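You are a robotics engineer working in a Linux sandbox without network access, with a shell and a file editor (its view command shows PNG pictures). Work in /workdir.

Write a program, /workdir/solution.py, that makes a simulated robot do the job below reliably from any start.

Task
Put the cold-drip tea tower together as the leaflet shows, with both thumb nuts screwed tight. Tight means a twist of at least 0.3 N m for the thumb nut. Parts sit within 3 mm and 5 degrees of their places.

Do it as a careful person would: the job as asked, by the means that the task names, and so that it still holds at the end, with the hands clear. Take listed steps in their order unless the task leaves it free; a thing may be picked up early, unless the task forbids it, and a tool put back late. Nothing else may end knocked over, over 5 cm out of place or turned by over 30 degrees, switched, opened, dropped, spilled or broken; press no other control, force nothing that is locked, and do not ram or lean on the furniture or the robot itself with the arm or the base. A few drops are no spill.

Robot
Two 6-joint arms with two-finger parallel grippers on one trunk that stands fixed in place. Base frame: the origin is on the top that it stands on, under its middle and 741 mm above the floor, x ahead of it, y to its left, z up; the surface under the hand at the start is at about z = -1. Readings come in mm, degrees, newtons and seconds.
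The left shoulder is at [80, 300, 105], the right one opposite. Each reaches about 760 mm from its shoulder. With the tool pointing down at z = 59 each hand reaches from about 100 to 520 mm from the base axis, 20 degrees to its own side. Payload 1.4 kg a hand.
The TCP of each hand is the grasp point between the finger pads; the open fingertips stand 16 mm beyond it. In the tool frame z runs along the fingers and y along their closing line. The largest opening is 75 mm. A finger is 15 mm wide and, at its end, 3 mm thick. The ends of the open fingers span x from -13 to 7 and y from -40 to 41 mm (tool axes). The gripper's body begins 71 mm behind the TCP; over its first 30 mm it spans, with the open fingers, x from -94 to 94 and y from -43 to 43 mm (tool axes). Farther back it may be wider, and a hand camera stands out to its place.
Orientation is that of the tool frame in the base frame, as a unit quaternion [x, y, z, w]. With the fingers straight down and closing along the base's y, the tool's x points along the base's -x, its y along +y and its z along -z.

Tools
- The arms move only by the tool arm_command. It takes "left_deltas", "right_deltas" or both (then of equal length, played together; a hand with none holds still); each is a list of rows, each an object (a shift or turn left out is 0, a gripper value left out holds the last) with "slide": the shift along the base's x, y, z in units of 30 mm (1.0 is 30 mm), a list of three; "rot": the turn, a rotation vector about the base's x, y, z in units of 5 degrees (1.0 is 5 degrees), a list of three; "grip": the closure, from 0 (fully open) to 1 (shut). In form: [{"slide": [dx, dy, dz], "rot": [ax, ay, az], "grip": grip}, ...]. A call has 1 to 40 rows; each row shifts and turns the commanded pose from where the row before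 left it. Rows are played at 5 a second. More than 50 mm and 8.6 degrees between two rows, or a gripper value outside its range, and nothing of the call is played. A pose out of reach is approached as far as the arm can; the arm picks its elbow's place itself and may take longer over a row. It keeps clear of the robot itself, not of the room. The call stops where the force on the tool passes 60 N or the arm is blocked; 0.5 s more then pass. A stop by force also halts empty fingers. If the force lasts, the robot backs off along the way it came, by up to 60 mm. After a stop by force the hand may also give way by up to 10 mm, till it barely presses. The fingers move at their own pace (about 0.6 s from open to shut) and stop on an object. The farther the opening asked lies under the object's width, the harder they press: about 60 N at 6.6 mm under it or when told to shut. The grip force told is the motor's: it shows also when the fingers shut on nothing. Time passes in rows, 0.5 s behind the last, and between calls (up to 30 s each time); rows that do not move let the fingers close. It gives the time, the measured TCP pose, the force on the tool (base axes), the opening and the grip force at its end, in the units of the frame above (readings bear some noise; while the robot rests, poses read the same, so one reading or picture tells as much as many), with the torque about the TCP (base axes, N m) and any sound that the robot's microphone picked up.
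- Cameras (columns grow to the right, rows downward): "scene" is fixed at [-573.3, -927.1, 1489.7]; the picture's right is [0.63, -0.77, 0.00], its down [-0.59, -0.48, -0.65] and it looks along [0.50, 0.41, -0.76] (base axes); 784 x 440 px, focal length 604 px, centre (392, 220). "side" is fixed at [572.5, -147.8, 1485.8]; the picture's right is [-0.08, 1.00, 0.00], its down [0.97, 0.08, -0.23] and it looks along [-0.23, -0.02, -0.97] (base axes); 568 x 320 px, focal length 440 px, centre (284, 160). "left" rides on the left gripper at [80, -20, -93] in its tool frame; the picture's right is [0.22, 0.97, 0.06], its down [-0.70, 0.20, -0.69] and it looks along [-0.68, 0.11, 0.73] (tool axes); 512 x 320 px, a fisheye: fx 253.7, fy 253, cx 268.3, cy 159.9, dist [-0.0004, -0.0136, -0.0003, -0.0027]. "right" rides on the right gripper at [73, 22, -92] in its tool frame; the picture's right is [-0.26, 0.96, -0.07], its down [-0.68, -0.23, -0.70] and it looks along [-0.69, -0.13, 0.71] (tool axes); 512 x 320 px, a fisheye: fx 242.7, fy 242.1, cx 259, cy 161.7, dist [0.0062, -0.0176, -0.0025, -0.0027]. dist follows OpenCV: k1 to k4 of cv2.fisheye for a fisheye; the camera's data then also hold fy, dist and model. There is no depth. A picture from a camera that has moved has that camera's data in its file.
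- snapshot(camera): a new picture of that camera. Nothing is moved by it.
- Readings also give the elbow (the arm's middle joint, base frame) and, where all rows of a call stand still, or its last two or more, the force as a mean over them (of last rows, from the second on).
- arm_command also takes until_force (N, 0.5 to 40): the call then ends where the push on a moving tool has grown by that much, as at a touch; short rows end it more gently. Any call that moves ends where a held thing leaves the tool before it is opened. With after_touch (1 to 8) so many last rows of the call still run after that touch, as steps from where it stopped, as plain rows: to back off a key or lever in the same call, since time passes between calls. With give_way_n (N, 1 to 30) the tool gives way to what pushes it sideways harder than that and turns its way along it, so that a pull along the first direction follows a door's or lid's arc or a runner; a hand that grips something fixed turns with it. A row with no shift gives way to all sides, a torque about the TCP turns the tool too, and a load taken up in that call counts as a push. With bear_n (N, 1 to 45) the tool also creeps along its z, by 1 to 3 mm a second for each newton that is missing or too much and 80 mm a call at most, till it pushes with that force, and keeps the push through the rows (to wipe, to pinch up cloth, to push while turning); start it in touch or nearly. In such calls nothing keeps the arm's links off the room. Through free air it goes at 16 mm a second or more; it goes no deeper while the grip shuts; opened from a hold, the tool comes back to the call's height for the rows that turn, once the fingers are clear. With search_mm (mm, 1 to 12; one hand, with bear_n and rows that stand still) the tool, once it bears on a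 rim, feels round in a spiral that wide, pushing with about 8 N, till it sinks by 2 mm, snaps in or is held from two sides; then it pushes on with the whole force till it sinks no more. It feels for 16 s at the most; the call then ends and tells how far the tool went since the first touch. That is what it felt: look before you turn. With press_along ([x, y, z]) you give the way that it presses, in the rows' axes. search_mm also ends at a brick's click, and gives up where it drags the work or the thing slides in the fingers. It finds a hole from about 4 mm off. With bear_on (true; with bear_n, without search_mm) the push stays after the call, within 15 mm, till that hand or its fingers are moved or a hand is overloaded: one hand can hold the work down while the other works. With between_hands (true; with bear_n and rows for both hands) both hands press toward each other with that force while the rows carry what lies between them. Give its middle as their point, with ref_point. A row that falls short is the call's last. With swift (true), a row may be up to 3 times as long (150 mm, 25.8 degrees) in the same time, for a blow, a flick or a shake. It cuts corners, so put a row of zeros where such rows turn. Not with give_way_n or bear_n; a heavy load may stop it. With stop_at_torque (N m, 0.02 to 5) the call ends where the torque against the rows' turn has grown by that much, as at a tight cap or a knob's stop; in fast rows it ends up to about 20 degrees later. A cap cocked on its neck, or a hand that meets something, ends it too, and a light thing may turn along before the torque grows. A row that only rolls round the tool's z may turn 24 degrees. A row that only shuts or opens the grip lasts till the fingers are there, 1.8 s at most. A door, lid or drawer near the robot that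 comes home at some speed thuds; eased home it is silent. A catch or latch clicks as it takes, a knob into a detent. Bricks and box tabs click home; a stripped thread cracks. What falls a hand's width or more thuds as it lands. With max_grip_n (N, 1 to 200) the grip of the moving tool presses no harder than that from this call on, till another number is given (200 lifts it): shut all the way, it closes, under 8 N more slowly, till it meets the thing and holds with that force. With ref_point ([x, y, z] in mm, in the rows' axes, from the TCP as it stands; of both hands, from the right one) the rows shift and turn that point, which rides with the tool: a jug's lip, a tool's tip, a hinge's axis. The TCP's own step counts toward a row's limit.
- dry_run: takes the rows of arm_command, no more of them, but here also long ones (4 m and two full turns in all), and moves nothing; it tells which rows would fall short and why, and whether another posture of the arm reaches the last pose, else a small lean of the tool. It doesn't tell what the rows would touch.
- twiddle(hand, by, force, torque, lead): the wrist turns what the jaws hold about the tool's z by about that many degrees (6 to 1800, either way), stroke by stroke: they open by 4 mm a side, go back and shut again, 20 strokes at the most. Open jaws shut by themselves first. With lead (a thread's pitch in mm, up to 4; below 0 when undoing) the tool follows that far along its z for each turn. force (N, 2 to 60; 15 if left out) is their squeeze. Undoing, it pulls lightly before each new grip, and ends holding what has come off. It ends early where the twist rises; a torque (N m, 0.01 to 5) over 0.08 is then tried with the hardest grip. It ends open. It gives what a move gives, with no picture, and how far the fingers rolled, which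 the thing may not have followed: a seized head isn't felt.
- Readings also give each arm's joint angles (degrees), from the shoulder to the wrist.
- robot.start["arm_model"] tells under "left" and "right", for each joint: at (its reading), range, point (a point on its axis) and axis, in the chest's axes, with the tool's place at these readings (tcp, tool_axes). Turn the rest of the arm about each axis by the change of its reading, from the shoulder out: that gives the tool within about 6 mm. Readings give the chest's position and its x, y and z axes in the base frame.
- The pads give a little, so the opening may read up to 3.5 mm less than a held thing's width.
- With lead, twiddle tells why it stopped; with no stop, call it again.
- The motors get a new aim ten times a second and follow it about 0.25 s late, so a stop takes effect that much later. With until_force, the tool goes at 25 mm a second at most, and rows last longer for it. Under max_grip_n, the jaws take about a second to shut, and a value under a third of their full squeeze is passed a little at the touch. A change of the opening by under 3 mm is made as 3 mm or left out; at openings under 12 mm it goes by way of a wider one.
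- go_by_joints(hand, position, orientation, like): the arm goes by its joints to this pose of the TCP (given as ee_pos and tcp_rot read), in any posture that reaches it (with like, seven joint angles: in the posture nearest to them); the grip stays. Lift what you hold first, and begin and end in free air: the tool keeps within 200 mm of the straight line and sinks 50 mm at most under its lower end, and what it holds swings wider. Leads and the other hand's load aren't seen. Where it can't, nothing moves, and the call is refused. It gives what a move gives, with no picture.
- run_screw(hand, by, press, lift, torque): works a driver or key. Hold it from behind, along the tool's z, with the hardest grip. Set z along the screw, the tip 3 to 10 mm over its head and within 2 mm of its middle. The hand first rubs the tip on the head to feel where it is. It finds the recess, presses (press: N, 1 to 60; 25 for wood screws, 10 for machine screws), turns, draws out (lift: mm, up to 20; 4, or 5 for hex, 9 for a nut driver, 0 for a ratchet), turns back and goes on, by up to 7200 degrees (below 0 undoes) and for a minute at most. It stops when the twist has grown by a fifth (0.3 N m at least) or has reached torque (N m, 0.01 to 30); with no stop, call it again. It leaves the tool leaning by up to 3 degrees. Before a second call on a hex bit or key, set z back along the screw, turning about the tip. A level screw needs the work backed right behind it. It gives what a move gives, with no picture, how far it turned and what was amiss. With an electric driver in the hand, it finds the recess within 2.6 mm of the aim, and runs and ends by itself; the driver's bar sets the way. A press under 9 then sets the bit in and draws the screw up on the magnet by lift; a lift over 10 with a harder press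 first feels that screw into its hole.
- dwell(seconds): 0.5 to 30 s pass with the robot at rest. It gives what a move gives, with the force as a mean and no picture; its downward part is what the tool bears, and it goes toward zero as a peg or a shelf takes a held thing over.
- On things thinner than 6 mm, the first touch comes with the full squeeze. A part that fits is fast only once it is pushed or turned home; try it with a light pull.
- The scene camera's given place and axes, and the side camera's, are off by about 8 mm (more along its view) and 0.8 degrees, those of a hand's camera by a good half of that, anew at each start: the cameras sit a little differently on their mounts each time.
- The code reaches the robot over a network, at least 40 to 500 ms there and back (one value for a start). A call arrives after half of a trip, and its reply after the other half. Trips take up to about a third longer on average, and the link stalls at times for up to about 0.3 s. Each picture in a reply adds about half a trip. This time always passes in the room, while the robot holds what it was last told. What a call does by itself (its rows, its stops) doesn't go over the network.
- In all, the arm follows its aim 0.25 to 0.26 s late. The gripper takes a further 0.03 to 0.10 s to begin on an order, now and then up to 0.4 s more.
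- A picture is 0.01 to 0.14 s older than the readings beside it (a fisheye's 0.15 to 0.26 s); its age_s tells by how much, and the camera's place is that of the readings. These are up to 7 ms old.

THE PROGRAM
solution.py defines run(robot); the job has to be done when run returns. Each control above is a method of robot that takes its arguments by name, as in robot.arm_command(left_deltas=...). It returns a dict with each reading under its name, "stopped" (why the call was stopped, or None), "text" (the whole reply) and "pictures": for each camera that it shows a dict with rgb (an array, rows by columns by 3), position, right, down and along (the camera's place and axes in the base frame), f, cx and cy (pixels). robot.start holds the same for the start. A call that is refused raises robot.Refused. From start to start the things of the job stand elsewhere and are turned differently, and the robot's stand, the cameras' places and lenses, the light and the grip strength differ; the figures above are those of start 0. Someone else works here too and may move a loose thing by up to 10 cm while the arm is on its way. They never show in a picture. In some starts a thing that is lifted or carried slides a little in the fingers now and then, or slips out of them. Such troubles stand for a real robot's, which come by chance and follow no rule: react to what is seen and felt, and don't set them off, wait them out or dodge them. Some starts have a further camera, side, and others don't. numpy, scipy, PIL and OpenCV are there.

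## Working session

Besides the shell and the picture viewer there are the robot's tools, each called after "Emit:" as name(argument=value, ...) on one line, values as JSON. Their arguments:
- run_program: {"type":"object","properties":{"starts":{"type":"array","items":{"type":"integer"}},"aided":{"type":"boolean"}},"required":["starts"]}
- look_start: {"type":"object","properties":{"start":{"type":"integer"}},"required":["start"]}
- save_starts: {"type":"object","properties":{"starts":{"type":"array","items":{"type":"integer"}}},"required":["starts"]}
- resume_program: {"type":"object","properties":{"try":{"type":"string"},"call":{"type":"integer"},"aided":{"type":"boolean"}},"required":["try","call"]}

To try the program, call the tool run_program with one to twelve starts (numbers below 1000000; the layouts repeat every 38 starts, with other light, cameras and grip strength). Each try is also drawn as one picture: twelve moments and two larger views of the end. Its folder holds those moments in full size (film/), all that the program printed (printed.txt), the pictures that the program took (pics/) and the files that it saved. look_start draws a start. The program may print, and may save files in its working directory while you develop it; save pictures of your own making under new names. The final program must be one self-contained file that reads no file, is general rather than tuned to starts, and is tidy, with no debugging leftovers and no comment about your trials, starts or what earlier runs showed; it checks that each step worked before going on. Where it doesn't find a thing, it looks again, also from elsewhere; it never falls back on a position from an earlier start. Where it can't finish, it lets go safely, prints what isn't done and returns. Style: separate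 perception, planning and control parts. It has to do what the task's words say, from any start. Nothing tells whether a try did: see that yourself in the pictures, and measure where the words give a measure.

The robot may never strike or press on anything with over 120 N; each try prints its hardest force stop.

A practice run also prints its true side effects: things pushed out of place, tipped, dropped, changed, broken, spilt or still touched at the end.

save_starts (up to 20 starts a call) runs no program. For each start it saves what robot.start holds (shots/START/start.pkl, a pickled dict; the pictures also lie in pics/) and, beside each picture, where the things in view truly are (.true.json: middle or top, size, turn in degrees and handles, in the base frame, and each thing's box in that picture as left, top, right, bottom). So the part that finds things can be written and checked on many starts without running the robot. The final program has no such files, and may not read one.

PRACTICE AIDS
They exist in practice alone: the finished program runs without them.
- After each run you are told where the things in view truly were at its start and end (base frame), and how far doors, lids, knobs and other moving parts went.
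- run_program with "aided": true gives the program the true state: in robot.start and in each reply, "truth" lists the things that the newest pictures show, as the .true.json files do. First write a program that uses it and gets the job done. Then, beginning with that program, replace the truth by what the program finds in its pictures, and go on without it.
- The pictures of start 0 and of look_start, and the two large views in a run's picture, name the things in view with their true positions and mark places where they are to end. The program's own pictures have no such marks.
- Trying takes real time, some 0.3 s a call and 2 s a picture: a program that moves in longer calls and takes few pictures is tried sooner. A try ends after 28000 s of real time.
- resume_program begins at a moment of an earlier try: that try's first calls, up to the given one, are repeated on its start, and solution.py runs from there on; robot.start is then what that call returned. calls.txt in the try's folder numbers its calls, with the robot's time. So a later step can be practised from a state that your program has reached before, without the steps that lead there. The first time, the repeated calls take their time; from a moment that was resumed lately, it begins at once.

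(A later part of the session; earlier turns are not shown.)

```bash
cd /workdir && cat src/c_kit.py src/d_pictures.py src/e_belief.py
```

```text
# =============================================================================
# Models of the kit (nominal size; one common scale is measured at each run)
# =============================================================================

WOOD, BRASS, STEEL, MARBLE, GLASS, RING, RUBBER, CREASE = range(8)
SPACING, WIRE = 2.0, 2.4


def arc(radius, start=0.0, end=360.0, centre=(0, 0)):
    """Rows of x, y and outward normal along an arc; a radius below 0 makes a hole."""
    count = max(int(abs(radius) * (end - start) * DEG / SPACING), int((end - start) / 18))
    angle = (start + (np.arange(count) + 0.5) / count * (end - start)) * DEG
    out = np.c_[np.cos(angle), np.sin(angle)]
    return np.c_[centre + abs(radius) * out, np.sign(radius) * out]


def line(start, end):
    """Rows of x, y and outward normal along a side that runs anticlockwise."""
    start, end = np.array(start, float), np.array(end, float)
    count = max(2, int(norm(end - start) / SPACING))
    along = unit(end - start)
    return np.c_[start + np.outer((np.arange(count) + 0.5) / count, end - start),
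                 np.tile([along[1], -along[0]], (count, 1))]


def mirrored(*quarter):
    quarter = np.concatenate(quarter)
    return np.concatenate([quarter * [x, y, x, y] for x in (1, -1) for y in (1, -1)])


def box_faces(low, high):
    """Half spaces (normal, offset) of a box."""
    return np.c_[np.r_[np.eye(3), -np.eye(3)], np.r_[high, np.negative(low)]]


class Shape:
    """The edges that a part shows in pictures and the solids with which it hides others.

    The origin is the middle of the part's foot and z is up.
    """

    def __init__(self, radius, height):
        self.radius, self.height = radius, height
        self.edges = np.zeros((0, 14))  # point, tangent, two face normals, stuff, sharp
        self.flanks = np.zeros((0, 7))  # centre, radius, slope (r, z), stuff
        self.drums, self.blocks = [], []
        self.tubes, self.slabs = [], []

    def tube(self, radius, low, high, bore=-99, x=0):
        self.tubes.append((x, bore, radius, low, high))
        return self

    def slab(self, length, width, low, high):
        self.slabs.append((length, width, low, high))
        return self

    def distance(self, points):
        """How far points are from the tubes and slabs that the part fills."""
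        x, y, z = points.T
        parts = [(corner_distance(np.abs(x) - length, np.abs(y) - width), low, high)
                 for length, width, low, high in self.slabs]
        for centre, bore, radius, low, high in self.tubes:
            out = np.hypot(x - centre, y)
            parts.append((np.maximum(out - radius, bore - out), low, high))
        return np.min([corner_distance(side, np.maximum(low - z, z - high)) for side, low, high in parts], 0)

    def body(self):
        """Spheres that stand in for the part while it is carried."""
        points, chosen = self.edges[:, :3], [0]
        apart = norm(points - points[0])
        while apart.max() > 11:
            chosen.append(apart.argmax())
            apart = np.minimum(apart, norm(points - points[chosen[-1]]))
        cores = [beads((x, 0, low + radius), (x, 0, high - radius), radius, 4)
                 for x, _, radius, low, high in self.tubes if high - low > 1.9 * radius]
        return np.concatenate([np.c_[points[chosen], np.full(len(chosen), 1.0)]] + cores)

    def hulls(self):
        """The corners of convex bodies that together cover the part."""
        rims = [(arc(radius + 2, centre=(x, 0))[::2, :2], low, high) for x, _, radius, low, high in self.tubes]
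        rims += [(mirrored([[length, width, 0, 0]])[:, :2], low, high) for length, width, low, high in self.slabs]
        return [np.c_[np.r_[rim, rim], np.repeat([low, high], len(rim))] for rim, low, high in rims]

    def edge(self, contour, z, below, above, stuff, sharp=True):
        """A level edge between two faces whose normals are given as (outward, up)."""
        one = np.ones((len(contour), 1))
        out = contour[:, 2:]
        rows = np.c_[contour[:, :2], z * one, -out[:, 1], out[:, 0], 0 * one, out * below[0],
                     below[1] * one, out * above[0], above[1] * one, stuff * one, sharp * one]
        self.edges = np.r_[self.edges, rows]
        return self

    def ring(self, radius, z, stuff=RING):
        return self.edge(arc(radius), z, (0, -1), (0, 1), stuff)

    def plate(self, contour, low, high, stuff):
        self.edge(contour, low, (0, -1), (1, 0), stuff)
        return self.edge(contour, high, (1, 0), (0, 1), stuff)

    def mouth(self, radius, z, facing=1, centre=(0, 0)):
        return self.edge(arc(-radius, centre=centre), z, (0, facing), (0, facing), CREASE)

    def flank(self, start, end, stuff, centre=(0, 0)):
        """The side of a cone between two profile points (radius, z)."""
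        radius, z = line(start, end).T[:2]
        slope = unit(np.subtract(end, start))
        self.flanks = np.r_[self.flanks, [(*centre, h, r, *slope, stuff) for r, h in zip(radius, z)]]
        return self

    def lathe(self, profile, stuff, sharp=(), centre=(0, 0)):
        """An opaque turned body; sharp lists the profile points that show as creases."""
        profile = np.array(profile, float)
        normals = unit(np.diff(profile, axis=0))[:, ::-1] * [1, -1]
        for i, (radius, z) in enumerate(profile[1:-1], 1):
            self.edge(arc(radius, centre=centre), z, normals[i - 1], normals[i], stuff, i in sharp)
        for start, end in zip(profile, profile[1:]):
            if end[1] > start[1] and min(start[0], end[0]) > 0:
                self.flank(start, end, stuff, centre)
                self.drums.append((*centre, min(start[0], end[0]), start[1], end[1]))
        return self

    def outline(self, eye):
        """Points, tangents, outward normals and stuffs of the edges turned to the eye."""
        e = self.edges
        sight = unit(eye - e[:, :3])
        a, b = (sight * e[:, 6:9]).sum(1), (sight * e[:, 9:12]).sum(1)
        border, crease = a * b < 0, (a > 0) & (b > 0) & (e[:, 13] > 0)
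        level = np.c_[e[:, :6], np.abs(b)[:, None] * e[:, 6:9] + np.abs(a)[:, None] * e[:, 9:12],
                      np.where(border, e[:, 12], CREASE)]
        f = np.r_[self.flanks, self.flanks]
        sight = eye - f[:, :3]
        cosine = (f[:, 3] + f[:, 4] / f[:, 5] * sight[:, 2]) / (norm(sight[:, :2]) + 1e-9)
        angle = (np.arctan2(sight[:, 1], sight[:, 0])
                 + np.repeat([1, -1], len(self.flanks)) * np.arccos(np.clip(cosine, -1, 1)))
        out = np.c_[np.cos(angle), np.sin(angle), 0 * angle]
        sides = np.c_[f[:, :3] + f[:, 3:4] * out, f[:, 4:5] * out + f[:, 5:6] * EZ,
                      f[:, 5:6] * out - f[:, 4:5] * EZ, f[:, 6]]
        rows = np.r_[level, sides][np.r_[border | crease, np.abs(cosine) < 0.95]]
        return rows[:, :3], rows[:, 3:6], rows[:, 6:9], rows[:, 9].astype(int)

    def hides(self, eye, points, swell):
        """Which points lie behind this part when its solids are swollen by that much."""
        rays = points - eye
        hidden = np.zeros(len(points), bool)
        for faces in self.blocks:
            enter, leave = ray_span(eye, rays, faces + [0, 0, 0, swell])
            hidden |= enter < leave
        for x, y, radius, low, high in self.drums:
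            slab = np.array([[0, 0, 1, high + swell], [0, 0, -1, swell - low]])
            enter, leave = ray_span(eye, rays, slab)
            offset, square = eye[:2] - (x, y), norm(rays[:, :2]) ** 2 + 1e-9
            middle = -(rays[:, :2] @ offset) / square
            half = np.sqrt(np.maximum(middle ** 2 - (offset @ offset - (radius + swell) ** 2) / square, 0))
            hidden |= np.maximum(enter, middle - half) < np.minimum(leave, middle + half)
        return hidden


def ray_span(eye, rays, faces):
    """The shares of each ray at which it enters and leaves a convex body."""
    rate = rays @ faces[:, :3].T + 1e-9
    share = (faces[:, 3] - faces[:, :3] @ eye) / rate
    return np.where(rate < 0, share, 0).max(1).clip(0), np.where(rate > 0, share, 1).min(1).clip(None, 1)


ROD_X, ROD_RADIUS, ROD_TOP = 75.0, 4.0, 238.0
SLAB_TOP, RECESS_FLOOR, POST_TOP = 22.0, 16.0, 118.0
SHELF_THICKNESS, SLEEVE_LENGTH, BEAKER_FOOT = 12.0, 82.0, 16.0


def base_shape():
    shape = Shape(120, ROD_TOP)
    slab = mirrored(line((104.8, 0), (104.8, 50.8)), arc(9, 0, 90, (95.8, 50.8)),
                    line((95.8, 59.8), (0, 59.8)))
    shape.plate(slab, -0.2, SLAB_TOP - 0.15, MARBLE).mouth(30.2, SLAB_TOP - 0.2)
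    shape.blocks += [box_faces((-105, -52, 0), (105, 52, SLAB_TOP)),
                     box_faces((-97, -60, 0), (97, 60, SLAB_TOP))]
    post = [(12, SLAB_TOP), (9, SLAB_TOP), (9, POST_TOP), (0, POST_TOP)]
    rod = [(ROD_RADIUS, POST_TOP), (ROD_RADIUS, ROD_TOP - 1.5), (2.8, ROD_TOP), (0, ROD_TOP)]
    for centre in ((-ROD_X, 0), (ROD_X, 0)):
        shape.lathe(post, BRASS, (1,), centre).lathe(rod, STEEL, (), centre)
        shape.tube(9, 0, POST_TOP, x=centre[0]).tube(ROD_RADIUS, 0, ROD_TOP, x=centre[0])
    return shape.slab(105, 60, 0, SLAB_TOP)


def shelf_shape():
    top = SHELF_THICKNESS - 0.1
    shape = Shape(93, SHELF_THICKNESS)
    shape.plate(mirrored(line((91.8, 0), (91.8, 6.8)), arc(10, 0, 90, (81.8, 6.8)),
                         line((81.8, 16.8), (34, 16.8)), arc(36.7, 29, 90)), 0, top, WOOD)
    for radius, x in ((4.8, -ROD_X), (16.9, 0), (4.8, ROD_X)):
        shape.mouth(radius, top, 1, (x, 0)).mouth(radius, 0.1, -1, (x, 0))
    shape.blocks += [box_faces((-92, -8, 0), (92, 8, top)), box_faces((-83, -17, 0), (83, 17, top))]
    shape.drums += [(x, y, 10, 0, top) for x in (-81.8, 81.8) for y in (-6.8, 6.8)]
    shape.drums.append((0, 0, 36.7, 0, top))
    for x in (-82, -68, -54, -40, 40, 54, 68, 82):
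        shape.tube(17 if abs(x) > 80 else 18, 0, top, x=x)
    return shape.tube(36.7, 0, top, bore=17)


def beaker_shape(radius, height):
    foot = [(0, 0), (14.4, 0), (15.9, 3), (15.8, BEAKER_FOOT), (0, BEAKER_FOOT)]
    shape = Shape(radius, height).lathe(foot, BRASS, (3,))
    shape.ring(radius - 0.3, BEAKER_FOOT + 2.7).ring(radius - 1.1, height + 0.1)
    shape.tube(radius, 0, BEAKER_FOOT + 3).tube(radius, BEAKER_FOOT, height + 1, bore=radius - 2.5)
    return shape.flank((radius, BEAKER_FOOT + 6), (radius, height - 4), GLASS)


def carafe_shape():
    shape = Shape(28.5, 88).ring(20.2, 88.1).ring(27.9, 1.7, GLASS)
    shape.tube(28.5, 0, 57).tube(24, 57, 64).tube(20.5, 64, 89)
    return shape.flank((28.5, 5), (28.5, 48), GLASS).flank((28, 52), (18.7, 70), GLASS)


def press_shape():
    shape = Shape(20.3, 66).lathe([(0, 0), (19.2, 0), (20.2, 1.2), (20.2, 5.3), (0, 5.3)], STEEL, (3,))
    shape.lathe([(2.5, 5.3), (2.5, 50)], STEEL).tube(20.2, 0, 5.3).tube(2.5, 0, 50).tube(7, 50, 66)
    return shape.lathe([(0, 50), (7, 50), (7, 64.7), (5.5, 66.1), (0, 66.1)], WOOD)


def lid_shape():
    shape = Shape(29, 31).lathe([(0, 0), (23, 0), (25, 7)], WOOD).tube(29, 0, 15).tube(8, 15, 31)
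    shape.lathe([(0, 7), (29, 7), (29, 15), (0, 15)], WOOD, (2,))
    return shape.lathe([(10, 15), (8, 15), (8, 30), (7, 31), (0, 31)], BRASS, (1,))


def sleeve_shape():
    top = SLEEVE_LENGTH
    shape = Shape(9, top).lathe([(0, 0), (9, 0), (9, top), (0, top)], BRASS)
    return shape.mouth(4.5, top).mouth(4.5, 0, -1).tube(9, 0, top)


def nut_shape():
    shape = Shape(14, 23).lathe([(0, 0), (8.9, 0), (8.9, 5)], BRASS).tube(14, 0, 23)
    shape.lathe([(0, 5), (13.8, 5), (13.8, 16), (0, 16)], BRASS, (2,))
    return shape.lathe([(11.3, 16), (9, 20.3), (4.7, 22.3), (0, 23)], BRASS)


def board_shape():
    outline = mirrored(line((59.8, 0), (59.8, 24.7)), line((59.8, 24.7), (0, 24.7)))
    shape = Shape(65, 28).plate(outline, -0.2, 9.7, WOOD)
    shape.blocks.append(box_faces((-60, -25, 0), (60, 25, 10)))
    return shape.slab(60, 25, 0, 10).slab(55, 5, 0, 28)


SHAPES = {"base": base_shape(), "shelf": shelf_shape(), "board": board_shape(),
          "carafe": carafe_shape(), "short beaker": beaker_shape(25, 66),
          "tall beaker": beaker_shape(29, 94), "press": press_shape(), "lid": lid_shape(),
          "sleeve": sleeve_shape(), "nut": nut_shape()}
# The share of each kind's edges that a picture shows clearly; glass and polished metal show fewer.
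CLARITY = {"base": 0.85, "shelf": 0.87, "board": 0.82, "carafe": 0.62, "short beaker": 0.65,
           "tall beaker": 0.68, "press": 0.75, "lid": 0.72, "sleeve": 0.75, "nut": 0.72}


# =============================================================================
# Perception: pictures and their edges
# =============================================================================

def sample(image, pixels):
    """Bilinear values of an image at pixels (..., 2)."""
    flat = np.asarray(pixels, np.float32).reshape(-1, 2)
    grid = np.r_[flat, np.zeros((256 - len(flat) % 256, 2), np.float32)].reshape(-1, 256, 2)
    values = cv2.remap(image, grid, None, cv2.INTER_LINEAR, borderMode=cv2.BORDER_REPLICATE)
    return values.reshape(grid.size // 2, -1)[:len(flat)].reshape(np.shape(pixels)[:-1] + image.shape[2:])


def blur(image, sigma):
    return cv2.GaussianBlur(image, (0, 0), sigma)


class Lens:
    """The fisheye lens of a hand camera."""

    def __init__(self, picture):
        self.focal = np.array([picture["f"], picture["fy"]])
        self.centre = np.array([picture["cx"], picture["cy"]]) - 0.5
        self.dist = np.array(picture["dist"], float)
        self.size = np.array(picture["rgb"].shape[1::-1])

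    def bend(self, angle):
        s, k = np.minimum(angle, 1.3) ** 2, self.dist
        return angle * (1 + s * (k[0] + s * (k[1] + s * (k[2] + s * k[3]))))

    def project(self, points):
        side = norm(points[..., :2]) + 1e-9
        stretch = self.bend(np.arctan2(side, points[..., 2])) / side
        return self.centre + self.focal * points[..., :2] * stretch[..., None]

    def rays(self, pixels):
        flat = (pixels - self.centre) / self.focal
        angles = np.linspace(0, 1.6, 400)
        angle = np.interp(norm(flat), self.bend(angles), angles)[..., None]
        return np.concatenate([unit(flat) * np.sin(angle), np.cos(angle)], -1)

    def shows(self, pixels, margin=4):
        inside = ((pixels >= margin) & (pixels <= self.size - 1 - margin)).all(-1)
        return inside & (norm((pixels - self.centre) / self.focal) < 1.02 - margin / 250)


class Picture:
    """A picture as lightness, redness and yellowness, with ways to find edges in it."""

    GAMMA = 2.2
    MIX = np.array([[0.35, 0.45, 0.2], [1.8, -1.8, 0], [0.55, 0.55, -1.1]], np.float32)

    def __init__(self, rgb):
        self.rgb = rgb
        self.light = blur((rgb / np.float32(255)) ** self.GAMMA, 0.6)
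        self.colour = self.colour_of(self.light)
        smooth = blur(self.colour, 0.7)
        dx, dy = (cv2.Sobel(smooth, -1, i, 1 - i, scale=1 / 8) for i in (1, 0))
        xx, yy, xy = (dx * dx).sum(2), (dy * dy).sum(2), (dx * dy).sum(2)
        self.grain = max(float(np.sqrt(np.percentile((xx + yy)[:, 60:-60], 35))), 0.003)
        self.lines = np.dstack([xx - yy, 2 * xy]) / (xx + yy + (2.5 * self.grain + 0.012) ** 2)[..., None]
        self.smoothed = {}

    def smooth_lines(self, width):
        """The field of edge directions (as doubled angles), blurred over some pixels."""
        if width not in self.smoothed:
            self.smoothed[width] = blur(self.lines, width)
        return self.smoothed[width]

    def colour_of(self, light):
        return np.log(light ** (1 / self.GAMMA) + 0.16) @ self.MIX.T

    def bareness(self, grey, free):
        """How much each pixel looks like a green or blue table top (about 1), given pixels that are grey."""
        colour = np.log(blur(self.rgb / np.float32(255), 1.0) + 0.02) @ self.MIX.T
        grey = sample(colour, grey)
        colour -= np.median(grey[grey[:, 0] >= np.median(grey[:, 0])], 0)
        green = -colour[..., 1] - 1.5 * np.maximum(np.abs(colour[..., 2]) - 0.12, 0)
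        table = sample(green, free)
        usual = np.median(np.r_[table[table > 0.17], np.full(200, 0.35)])
        bare = np.maximum((green / usual - 0.3) / 0.6, np.minimum((-colour[..., 2] - 0.3) / 0.15, 1))
        return np.float32(np.clip(bare, 0, 2) * (self.rgb[..., :2].max(2) < 225))

    def find_edges(self, pixels, normals, widths, reach):
        """Offsets along the normals to the likeliest edges nearby, and how clear these are.

        An edge with a width is a wire, which shows as two opposite steps.  Edges are
        chosen by their colour contrast and placed in linear light, where blur does
        not shift them.
        """
        steps = np.arange(-np.ceil(reach) - 3, np.ceil(reach) + 3.1, 0.5)
        across, wire = normals[:, None, ::-1] * [1, -1], widths[:, None] > 0
        half = wire * np.maximum(widths[:, None] / 2, 1)
        spots = pixels[:, None] + np.array([steps - half, steps + half])[..., None] * normals[:, None]
        light = sum(sample(self.light, spots + k * across) for k in (-1.3, 0, 1.3)) / 3

        def response(profiles):
            first, second = (profiles[:, :, 4:] - profiles[:, :, :-4]) / 4
            second = np.where(wire[..., None], -second, second)
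            return first + second, first - second

        steps, rows = steps[2:-2], np.arange(len(pixels))[:, None]
        change, lopsided = response(self.colour_of(light))
        golden = wire * 0.25 * (change[..., 1] + change[..., 2])
        strength = np.maximum(norm(change) - 0.6 * norm(lopsided) + golden, 0)
        merit = (np.sqrt(strength) * np.exp(-0.7 * (steps / reach) ** 2)
                 * (strength == ndimage.maximum_filter1d(strength, 3)))
        best = merit[:, 3:-3].argmax(1)[:, None] + 3
        height = (strength * (merit > 0))[rows, best][:, 0]
        wanted = change[rows, best] @ self.MIX / (light.mean(0)[rows, best + 2] + 0.005)
        signal = (response(light)[0] * wanted).sum(2)
        best = best + signal[rows, best + np.arange(-2, 3)].argmax(1)[:, None] - 2
        left, middle, right = signal[rows, best + np.arange(-1, 2)].T
        fine = 0.25 * (left - right) / np.minimum(left - 2 * middle + right, -1e-9)
        clear = height ** 3 / (height ** 3 + (2.5 * self.grain + 0.006) ** 3)
        return steps[best[:, 0]] + np.clip(fine, -0.3, 0.3), clear * np.where(np.abs(fine) < 0.3, 1, 0.3)


# =============================================================================
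# Perception: one joint estimate of the arms' errors and the parts' poses
# =============================================================================

TABLE = "table"
KIT = ["base", "shelf", "shelf", "board", "sleeve", "sleeve", "lid", "tall beaker", "short beaker",
       "press", "carafe", "nut", "nut"]


class Part:
    """A part of the kit.  Once located, it rides on a carrier: the table, a hand or the base."""

    def __init__(self, kind, first):
        self.kind, self.shape, self.slot = kind, SHAPES[kind], slice(first, first + 6)
        self.carrier, self.local, self.misses = None, pose(), 0

    @property
    def located(self):
        return self.carrier.located if isinstance(self.carrier, Part) else self.carrier is not None


def on_table(shift, yaw=0.0):
    """The spread of a pose that can only slide and spin."""
    return np.array([shift, shift, 0.05, 0.02 * DEG, 0.02 * DEG, yaw])


class Belief:
    """A Gaussian over the errors of both arms, the kit's scale, the table's height and the parts."""

    ARMS = {"left": slice(0, 30), "right": slice(30, 60)}
    SCALE, LEVEL = 60, 61
    SPREAD = np.r_[ArmModel.SPREAD, ArmModel.SPREAD, 0.05, 7.0, np.zeros(6 * len(KIT))]

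    def __init__(self, start):
        self.models = {hand: ArmModel(hand, start) for hand in HANDS}
        self.kit = [Part(kind, self.LEVEL + 1 + 6 * i) for i, kind in enumerate(KIT)]
        self.base = self.kit[0]
        self.state = np.r_[ArmModel.USUAL, ArmModel.USUAL, 1.0, -3.0, np.zeros(6 * len(KIT))]
        self.covariance = np.diag(self.SPREAD ** 2)

    def variant(self, state, covariance=None):
        """This belief with another state; a stack of states gives stacks of poses."""
        other = copy.copy(self)
        other.state = state
        other.covariance = self.covariance if covariance is None else covariance
        return other

    def adopt(self, other):
        self.state, self.covariance = other.state, other.covariance

    def saved(self):
        """A record of all that is believed, to go back to if a guess fails."""
        return self.state.copy(), self.covariance.copy(), [(part.carrier, part.local) for part in self.kit]

    def restore(self, record):
        self.state, self.covariance = record[0].copy(), record[1].copy()
        for part, placing in zip(self.kit, record[2]):
            part.carrier, part.local = placing

    @property
    def parts(self):
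        return [part for part in self.kit if part.located]

    @property
    def scale(self):
        return self.state[..., self.SCALE]

    @property
    def level(self):
        return self.state[..., self.LEVEL]

    def errors(self, hand):
        return self.state[..., self.ARMS[hand]]

    def links(self, hand, q):
        return self.models[hand].true_frames(q, self.errors(hand))

    def tool(self, hand, q):
        return self.links(hand, q)[-1]

    def mount(self, hand):
        return self.models[hand].mount(self.errors(hand))

    def joints_for(self, hand, tool):
        return self.models[hand].joints_for(tool, self.errors(hand))

    def local(self, part):
        return nudged(part.local, self.state[..., part.slot])

    def carrier_frame(self, carrier, joints):
        if carrier == TABLE:
            return pose(np.multiply.outer(self.level, EZ))
        return self.tool(carrier, joints[carrier]) if carrier in HANDS else self.frame(carrier, joints)

    def frame(self, part, joints=None):
        """A part's pose; one that is in a hand needs the arms' joints."""
        return self.carrier_frame(part.carrier, joints) @ self.local(part)

    def put(self, part, carrier, frame, spread, joints=None):
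        """Starts anew with a part's pose."""
        part.carrier, part.local = carrier, inverse(self.carrier_frame(carrier, joints)) @ frame
        part.misses = self.state[part.slot] = self.covariance[part.slot] = self.covariance[:, part.slot] = 0
        self.loosen(part, spread)

    def loosen(self, part, spread, pivot=None):
        """Allows for a part having shifted, and turned about its foot or a point of its carrier."""
        root = np.diag(spread)
        if pivot is not None:
            root[:3, 3:] = np.cross(root[3:, 3:], self.local(part)[:3, 3] - pivot).T
        self.covariance[part.slot, part.slot] += root @ root.T

    def arm_moved(self, hand, travel):
        """The error that the arm's model leaves unexplained changes with its posture."""
        drift = np.arange(len(self.state))[self.ARMS[hand]][ArmModel.DRIFT]
        kept = np.exp(-(travel + 20) / 70)
        self.state[drift] *= kept
        self.covariance[drift] *= kept
        self.covariance[:, drift] *= kept
        self.covariance[drift, drift] += (1 - kept ** 2) * ArmModel.SPREAD[ArmModel.DRIFT] ** 2
```

```bash
cd /workdir && cat src/f_tracking.py src/h_terrain.py src/o_viewpoints.py
```

```text
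# =============================================================================
# Perception: fitting the belief to the edges in a picture
# =============================================================================

FINGERS = "fingers"
Edges = collections.namedtuple("Edges", "points tangents outward stuffs")


class Match(collections.namedtuple("Match", "share length")):
    """How well a thing's edges were found (1 is as usual), and how many pixels of them were in view."""

    @property
    def seen(self):
        return self.length > 25 and self.share > 0.56

    @property
    def missed(self):
        return self.length > 50 and self.share < 0.45

    @staticmethod
    def pooled(matches):
        length = sum(match.length for match in matches)
        return Match(sum(match.share * match.length for match in matches) / max(length, 1), length)


def polyline(corners):
    """Evenly spaced points on a line of corners, with their tangents."""
    rows = []
    for a, b in zip(corners, corners[1:]):
        count = max(int(norm(b - a) / SPACING), 1)
        rows += [(*(a + (i + 0.5) / count * (b - a)), *unit(b - a)) for i in range(count)]
    return np.split(np.array(rows), 2, axis=1)


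def past_the_hand(lens, mount, gap, points):
    """Which points, given in the camera's frame, are in the picture and not behind fingers or palm."""
    mask = np.ones(lens.size[::-1], np.uint8)
    finger = polyline(np.r_[FINGER_OUTLINE, [[1, 28, -76], [-94, 3, -62], [-94, 3, -50]], FINGER_OUTLINE[:1]])[0]
    side = max(gap / 2 + 28, 46)
    palm = polyline(np.array([[3, -side, -62], [3, side, -62], [3, side, -160], [3, -side, -160],
                              [3, -side, -62]]))[0]
    for outline in np.split(both_fingers(finger, gap), 2) + [palm]:
        cv2.fillPoly(mask, [np.int32(lens.project(apply(inverse(mount), outline)).round())], 0)
    mask = cv2.erode(mask, cv2.getStructuringElement(cv2.MORPH_ELLIPSE, (7, 7)))
    pixels = lens.project(points)
    return lens.shows(pixels) & (sample(mask, pixels) > 0)


class View:
    """A hand camera's picture together with the arms' joints and openings at that moment."""

    def __init__(self, hand, lens, joints, gaps, picture=None):
        self.hand, self.lens, self.joints, self.gaps, self.picture = hand, lens, joints, gaps, picture
        self.matches, self.table = {}, None

    def match(self, thing):
        return self.matches.get(thing, Match(0, 0))

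    def camera(self, belief):
        return belief.tool(self.hand, self.joints[self.hand]) @ belief.mount(self.hand)

    def poses(self, belief, things):
        """The poses of things in the camera's frame, each with its scale."""
        back, tool = inverse(self.camera(belief)), inverse(belief.mount(self.hand))

        def relative(thing):
            if thing == FINGERS:
                return tool, 1 + 0 * belief.scale
            if thing.carrier == self.hand:
                return tool @ belief.local(thing), belief.scale
            return back @ belief.frame(thing, self.joints), belief.scale

        return {thing: relative(thing) for thing in things}

    def unblocked(self, belief, points):
        """Which points, given in the camera's frame, are in view and not behind the robot."""
        other = other_hand(self.hand)
        links = belief.links(other, self.joints[other])
        spheres = np.r_[TRUNK_BODY, arm_body(belief.links(self.hand, self.joints[self.hand]))[:13],
                        arm_body(links), moved(links[-1], hand_body(self.gaps[other], belief.mount(other)))]
        spheres = moved(inverse(self.camera(belief)), spheres) + [0, 0, 0, 2]
        free = past_the_hand(self.lens, belief.mount(self.hand), self.gaps[self.hand], points)
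        along = unit(points[free]) @ spheres[:, :3].T
        crossed = (norm(spheres[:, :3]) ** 2 - along ** 2 < spheres[:, 3] ** 2) & (along > 0)
        free[free] = ~(crossed & (along < norm(points[free])[:, None] + spheres[:, 3] / 2)).any(1)
        return free

    def finger_edges(self):
        points, tangents = polyline(FINGER_OUTLINE[:-1])
        points, tangents = both_fingers(points, self.gaps[self.hand]), both_fingers(tangents, 0)
        return Edges(points, tangents, 0 * tangents, np.full(len(points), RUBBER))

    def edges(self, belief, things):
        """The edges of these things that should show in the picture."""
        if things == [FINGERS]:
            return {FINGERS: self.finger_edges()}
        poses = self.poses(belief, belief.parts)
        backs = {part: inverse(frame) / scale for part, (frame, scale) in poses.items()}
        outlines = [Edges(*part.shape.outline(backs[part][:3, 3])) for part in things]
        owner = np.repeat(np.arange(len(things)), [len(edges.points) for edges in outlines])
        points = np.concatenate([apply(poses[part][0], edges.points * belief.scale)
                                 for part, edges in zip(things, outlines)])
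        shown = self.unblocked(belief, points)
        for part, back in backs.items():
            own = owner == (things.index(part) if part in things else -1)
            for chosen, swell in ((shown & own, -0.4), (shown & ~own, 0.5)):
                if chosen.any():
                    shown[chosen] = ~part.shape.hides(back[:3, 3], apply(back, points[chosen]), swell)
        return {part: Edges(*(column[shown[owner == i]] for column in edges))
                for i, (part, edges) in enumerate(zip(things, outlines)) if shown[owner == i].sum() > 5}


class Trace:
    """A thing's edges in a picture, and how they move with its pose and scale."""

    def __init__(self, lens, frame, scale, edges):
        arms = edges.points @ frame[:3, :3].T
        points = frame[:3, 3] + scale * arms
        self.stuffs, self.pixels = edges.stuffs, lens.project(points)
        rate = (lens.project(points[:, None] + 0.01 * np.eye(3)) - self.pixels[:, None]).swapaxes(1, 2) * 100
        self.rates = np.concatenate([rate, np.cross(scale * arms[:, None], rate), rate @ arms[..., None]], 2)
        along = (rate @ (edges.tangents @ frame[:3, :3].T)[..., None])[..., 0]
        self.normals = unit(along)[:, ::-1] * [1, -1]
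        out = (rate @ (edges.outward @ frame[:3, :3].T)[..., None])[..., 0]
        self.normals *= np.where((self.normals * out).sum(1) < 0, -1, 1)[:, None]
        self.weights = np.minimum(norm(along), 1.5) * np.where(self.stuffs == GLASS, 0.25, 1)
        self.across = (self.normals[..., None] * self.rates).sum(1)
        self.widths = WIRE * norm(self.across[:, :3]) * (self.stuffs == RING)
        x, y = self.normals.T
        self.lines = np.c_[x * x - y * y, 2 * x * y]

    def measure(self, picture, reach):
        self.offsets, clear = picture.find_edges(self.pixels, self.normals, self.widths, reach)
        lines = sample(picture.smooth_lines(1), self.pixels + self.offsets[:, None] * self.normals)
        self.clear = clear * np.clip(2 * (unit(lines) * self.lines).sum(1) - 0.4, 0, 1)
        return self

    def match(self, clarity):
        found = self.weights * self.clear * (np.abs(self.offsets) < 1.2)
        return Match(found.sum() / self.weights.sum() / clarity, SPACING * self.weights.sum())

    def evidence(self, step, reach):
        """Normal equations for pose and scale, allowing for a common shift and swell of the edges."""
        weights = self.weights * self.clear / (1 + ((self.offsets - self.across @ step) * 3 / reach) ** 2)
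        rows = np.c_[self.across, self.offsets, self.normals, self.stuffs != CREASE]
        square = rows.T @ (rows * weights[:, None])
        bias = square[8:, 8:] + np.diag(np.array([0.12, 0.12, 0.2]) ** -2)
        square = square[:8, :8] - square[:8, 8:] @ np.linalg.solve(bias, square[8:, :8])
        return square[:7, :7], square[:7, 7]


def pose_rates(view, belief, things):
    """How each thing's pose in the camera's frame, and its scale, change with the state."""
    tiny = 1e-6
    many = belief.variant(belief.state + tiny * np.eye(len(belief.state) + 1)[:, 1:])
    rates = {}
    for thing, (frames, scales) in view.poses(many, things).items():
        spin = frames[1:, :3, :3] @ frames[0, :3, :3].T
        rates[thing] = np.c_[frames[1:, :3, 3] - frames[0, :3, 3], spin[:, [2, 0, 1], [1, 2, 0]],
                             scales[1:] - scales[0]].T / tiny
    return rates


def traces_of(view, belief, edges):
    return {thing: Trace(view.lens, *placed, edges[thing])
            for thing, placed in view.poses(belief, edges).items()}


def coarse_search(view, belief, edges, rng):
    """The belief's variant that lays the edges best on the picture's lines, by random search."""
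    traces, rates = traces_of(view, belief, edges), pose_rates(view, belief, edges)
    pixels, lines, weights = (np.concatenate([getattr(trace, name) for trace in traces.values()])
                              for name in ("pixels", "lines", "weights"))
    chosen = np.searchsorted(np.cumsum(weights), (np.arange(200) + 0.5) / 200 * weights.sum())
    pixels, lines = pixels[chosen], lines[chosen].astype(np.float32)
    motion = np.concatenate([traces[thing].rates @ rates[thing] for thing in traces])[chosen].reshape(400, -1)
    power, modes = np.linalg.eigh(motion @ belief.covariance @ motion.T)
    wide = power > 200 * 0.7 ** 2
    if power[-1] < 200 * 1.2 ** 2:
        return belief
    root, modes = np.sqrt(power[wide]), modes[:, wide]
    sweep, best = root / np.sqrt(200), np.zeros((1, len(root)))
    radius, count = 1.2 * sweep[-1], int(np.clip(200 * sweep[-1], 500, 4000))
    while radius > 0.5:
        tries = best[rng.integers(len(best), size=count)]
        tries = np.r_[best, tries + rng.normal(size=tries.shape) * np.minimum(radius / sweep, 1.2)]
        spots = pixels + ((tries * root) @ modes.T).reshape(-1, 200, 2)
        width = int(np.clip(round(radius * 0.7), 1, 4))
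        agree = (sample(view.picture.smooth_lines(width), spots) * lines).sum(2)
        merit = (agree * view.lens.shows(spots, 1)).mean(1) * (0.6 + 0.4 * width) - 0.004 * norm(tries) ** 2
        best, radius, count = tries[np.argsort(-merit)[:25]], radius * 0.65, max(count * 2 // 3, 500)
    return belief.variant(belief.state + belief.covariance @ motion.T @ modes @ (best[0] / root))


def refine(view, prior, guess, things):
    """Iterated Kalman update from a nearby guess; gives the new belief and each thing's match."""
    edges = view.edges(guess, things)
    if not edges:
        return prior, {}
    size = len(prior.state)
    for reach in (4, 2.6, 1.7):
        traces = {thing: trace.measure(view.picture, reach)
                  for thing, trace in traces_of(view, guess, edges).items()}
        rates, state = pose_rates(view, guess, edges), guess.state
        for _ in range(3):
            square, pull = np.zeros((size, size)), np.zeros(size)
            for thing, rate in rates.items():
                own_square, own_pull = traces[thing].evidence(rate @ (state - guess.state), reach)
                square, pull = square + rate.T @ own_square @ rate, pull + rate.T @ own_pull
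            covariance = np.linalg.solve(np.eye(size) + prior.covariance @ square, prior.covariance)
            state = prior.state + covariance @ (pull + square @ (guess.state - prior.state))
        guess = prior.variant(state, (covariance + covariance.T) / 2)
    return guess, {thing: trace.measure(view.picture, 2).match(0.7 if thing == FINGERS else CLARITY[thing.kind])
                   for thing, trace in traces_of(view, guess, edges).items()}


class Tracker:
    """Keeps the belief in step with the pictures."""

    CREPT = np.array([0.2, 0.05, 0.2, 0.1 * DEG, 0.4 * DEG, 0.1 * DEG])
    SLID = np.array([4, 0.5, 4, 1.5 * DEG, 6 * DEG, 1.5 * DEG])

    def __init__(self, belief):
        self.belief, self.rng = belief, np.random.default_rng(0)

    def fit(self, view, things):
        """Fits things together, and learns from those that are seen."""
        view.matches.update(dict.fromkeys(things, Match(0, 0)))
        edges = view.edges(self.belief, things) if things else {}
        if not edges:
            return
        guess = coarse_search(view, self.belief, edges, self.rng)
        guess, matches = refine(view, self.belief, guess, things)
        view.matches.update(matches)
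        seen = [thing for thing, match in matches.items() if match.seen]
        if seen and len(seen) < len(matches):
            guess, matches = refine(view, self.belief, guess, seen)
            view.matches.update(matches)
        if seen:
            self.belief.adopt(guess)

    def changes(self, view, part):
        """What may have happened to a part, the likeliest first: a shift, a spread and its pivot."""
        if part.carrier in HANDS:
            down = -self.belief.tool(part.carrier, view.joints[part.carrier])[2, :3] * [1, 0, 1]
            return [(0, self.CREPT, PAD)] + [(depth * down, self.SLID, PAD) for depth in (0, 8, 16, 24, 32)]
        if part.carrier == TABLE:
            return [(0, spread, None) for spread in (np.zeros(6), on_table(3, 2 * DEG), on_table(12, 6 * DEG))]
        return [(0, np.zeros(6), None)]

    def follow(self, view, part):
        """Fits a part with what it carries, taking a change for true only if it fits clearly better."""
        belief, best = self.belief, None
        group, before = [each for each in belief.parts if part in (each, each.carrier)], belief.saved()
        for shift, spread, pivot in self.changes(view, part):
            belief.restore(before)
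            part.local = shifted(part.local, shift)
            belief.loosen(part, spread, pivot)
            self.fit(view, group)
            match = Match.pooled([view.match(each) for each in group])
            if best is None or (match.share > max(best[0].share + 0.15, 0.7) and match.length > 80):
                best = match, belief.saved(), dict(view.matches)
            if best[0].share > 0.85 or best[0].length < 80:
                break
        belief.restore(best[1])
        view.matches = best[2]

    def update(self, view, unsure=()):
        """Fits the parts that lie about, then the tower and each held or unsure part."""
        belief = self.belief
        single = [part for part in belief.parts if part is belief.base or part.carrier in HANDS or part in unsure]
        self.fit(view, [part for part in belief.parts if part.carrier == TABLE and part not in single])
        for part in single:
            self.follow(view, part)
        for part in belief.parts:
            part.misses = 0 if view.match(part).seen else part.misses + view.match(part).missed


# =============================================================================
# Perception: where other things may stand
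# =============================================================================

ROBOT_GROUND = (ARM_PLATES | (CELLS[..., 0] < 20) | (norm(CELLS) < 90)
                | np.any([norm(CELLS - Kinematics(hand).foot) < 115 for hand in HANDS], 0))


def depth_in(region):
    """How far each cell lies inside a region."""
    return CELL * ndimage.distance_transform_edt(region) if not region.all() else np.full(region.shape, 999.0)


class Heap:
    """A region of the table in which things may stand: up to one height at its rim, another inside."""

    SLOPE = 2.2

    def __init__(self, region, rim, top):
        region = region & ~ROBOT_GROUND
        self.side, self.rim, self.top = np.float32(depth_in(~region) - depth_in(region)), rim, top

    def distance(self, points):
        side, z = at_cells(self.side, points), points[..., 2]
        return np.max([side, (z - self.rim + self.SLOPE * side) / np.hypot(1, self.SLOPE), z - self.top], 0)


def unknown_room():
    return Heap(True, 260, 295)


def measured_room(finder, least_radius):
    """Whatever covers the table and is neither a part nor narrower than a disc of some radius."""
    covered = ((finder.bare < 0.4) | (finder.cover < 0.05)) & (finder.apart > 12) & ~ROBOT_GROUND
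    cores = depth_in(covered) > least_radius
    return Heap(covered & (depth_in(~cores) < 1.5 * least_radius), 150, 295)


# =============================================================================
# Planning: where to look from
# =============================================================================

def parked(hand):
    return np.array([50 if hand == "left" else -50, -22, 70, 55, 0, 0]) * DEG


def rising(belief, hand, q):
    """Tool poses that take a hand straight up and, near the top, tip it forward about its camera."""
    tool = belief.tool(hand, q)
    eye, axis = (tool @ belief.mount(hand))[:3, 3], turn_about(EZ, q[0]) @ -EY
    return np.array([shifted(swung(tool, eye, axis * np.interp(z, [240, 360], [0, 55 * DEG])), (z - eye[2]) * EZ)
                     for z in np.linspace(eye[2], 360, 16)[1:]])


def spot_qualities(belief, view, spots):
    camera = view.camera(belief)
    return view.unblocked(belief, apply(inverse(camera), spots)) * view_quality(spots - camera[:3, 3])


class Viewpoints:
    """A choice of clear postures from which a hand's camera looks down on the table."""

    def __init__(self, space, here, rng):
        self.belief, self.here, hand = space.belief, here, space.hand
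        q = rng.uniform(np.array([-120, -50, 20, -82, -72, -110]) * DEG,
                        np.array([120, 70, 150, 82, 72, 110]) * DEG, (25000, 6))
        tools = self.belief.tool(hand, q)
        cameras = tools @ self.belief.mount(hand)
        usable = cameras[:, 2, :3] @ unit([0, -0.3, 1]) < -0.6
        usable &= (np.abs(cameras[:, :3, 3] - (280, 0, 370)) < (270, 600, 190)).all(1)
        usable = np.flatnonzero(np.isfinite(space.strain(tools, here.gaps[hand], usable)))
        usable = usable[(space.margins(q[usable], here.gaps[hand]) > space.ON_THE_WAY[:6] + 6).all(1)]
        self.postures, self.cameras = q[usable], cameras[usable]

    def best(self, spots, views, start):
        """The posture that best shows the spots which the views so far show least, and its gain."""
        belief, here, eyes = self.belief, self.here, self.cameras[:, :3, 3]
        need, fresh = np.ones(len(spots)), np.exp(-joint_distance(self.postures, start) / 4000)
        for view in views:
            need *= np.exp(-spot_qualities(belief, view, spots))
            fresh *= np.minimum(norm(eyes - view.camera(belief)[:3, 3]) / 100, 1)
        shown = past_the_hand(here.lens, belief.mount(here.hand), here.gaps[here.hand],
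                              apply(inverse(self.cameras), spots))
        hopes = fresh * ((shown * (1 - np.exp(-view_quality(spots - eyes[:, None])))) @ need)
        gains = {}
        for i in np.argsort(-hopes)[:40]:
            view = View(here.hand, here.lens, {**here.joints, here.hand: self.postures[i]}, here.gaps)
            gains[i] = fresh[i] * (1 - np.exp(-spot_qualities(belief, view, spots))) @ need
        choice = max(gains, key=gains.get)
        return self.postures[choice], gains[choice]
```

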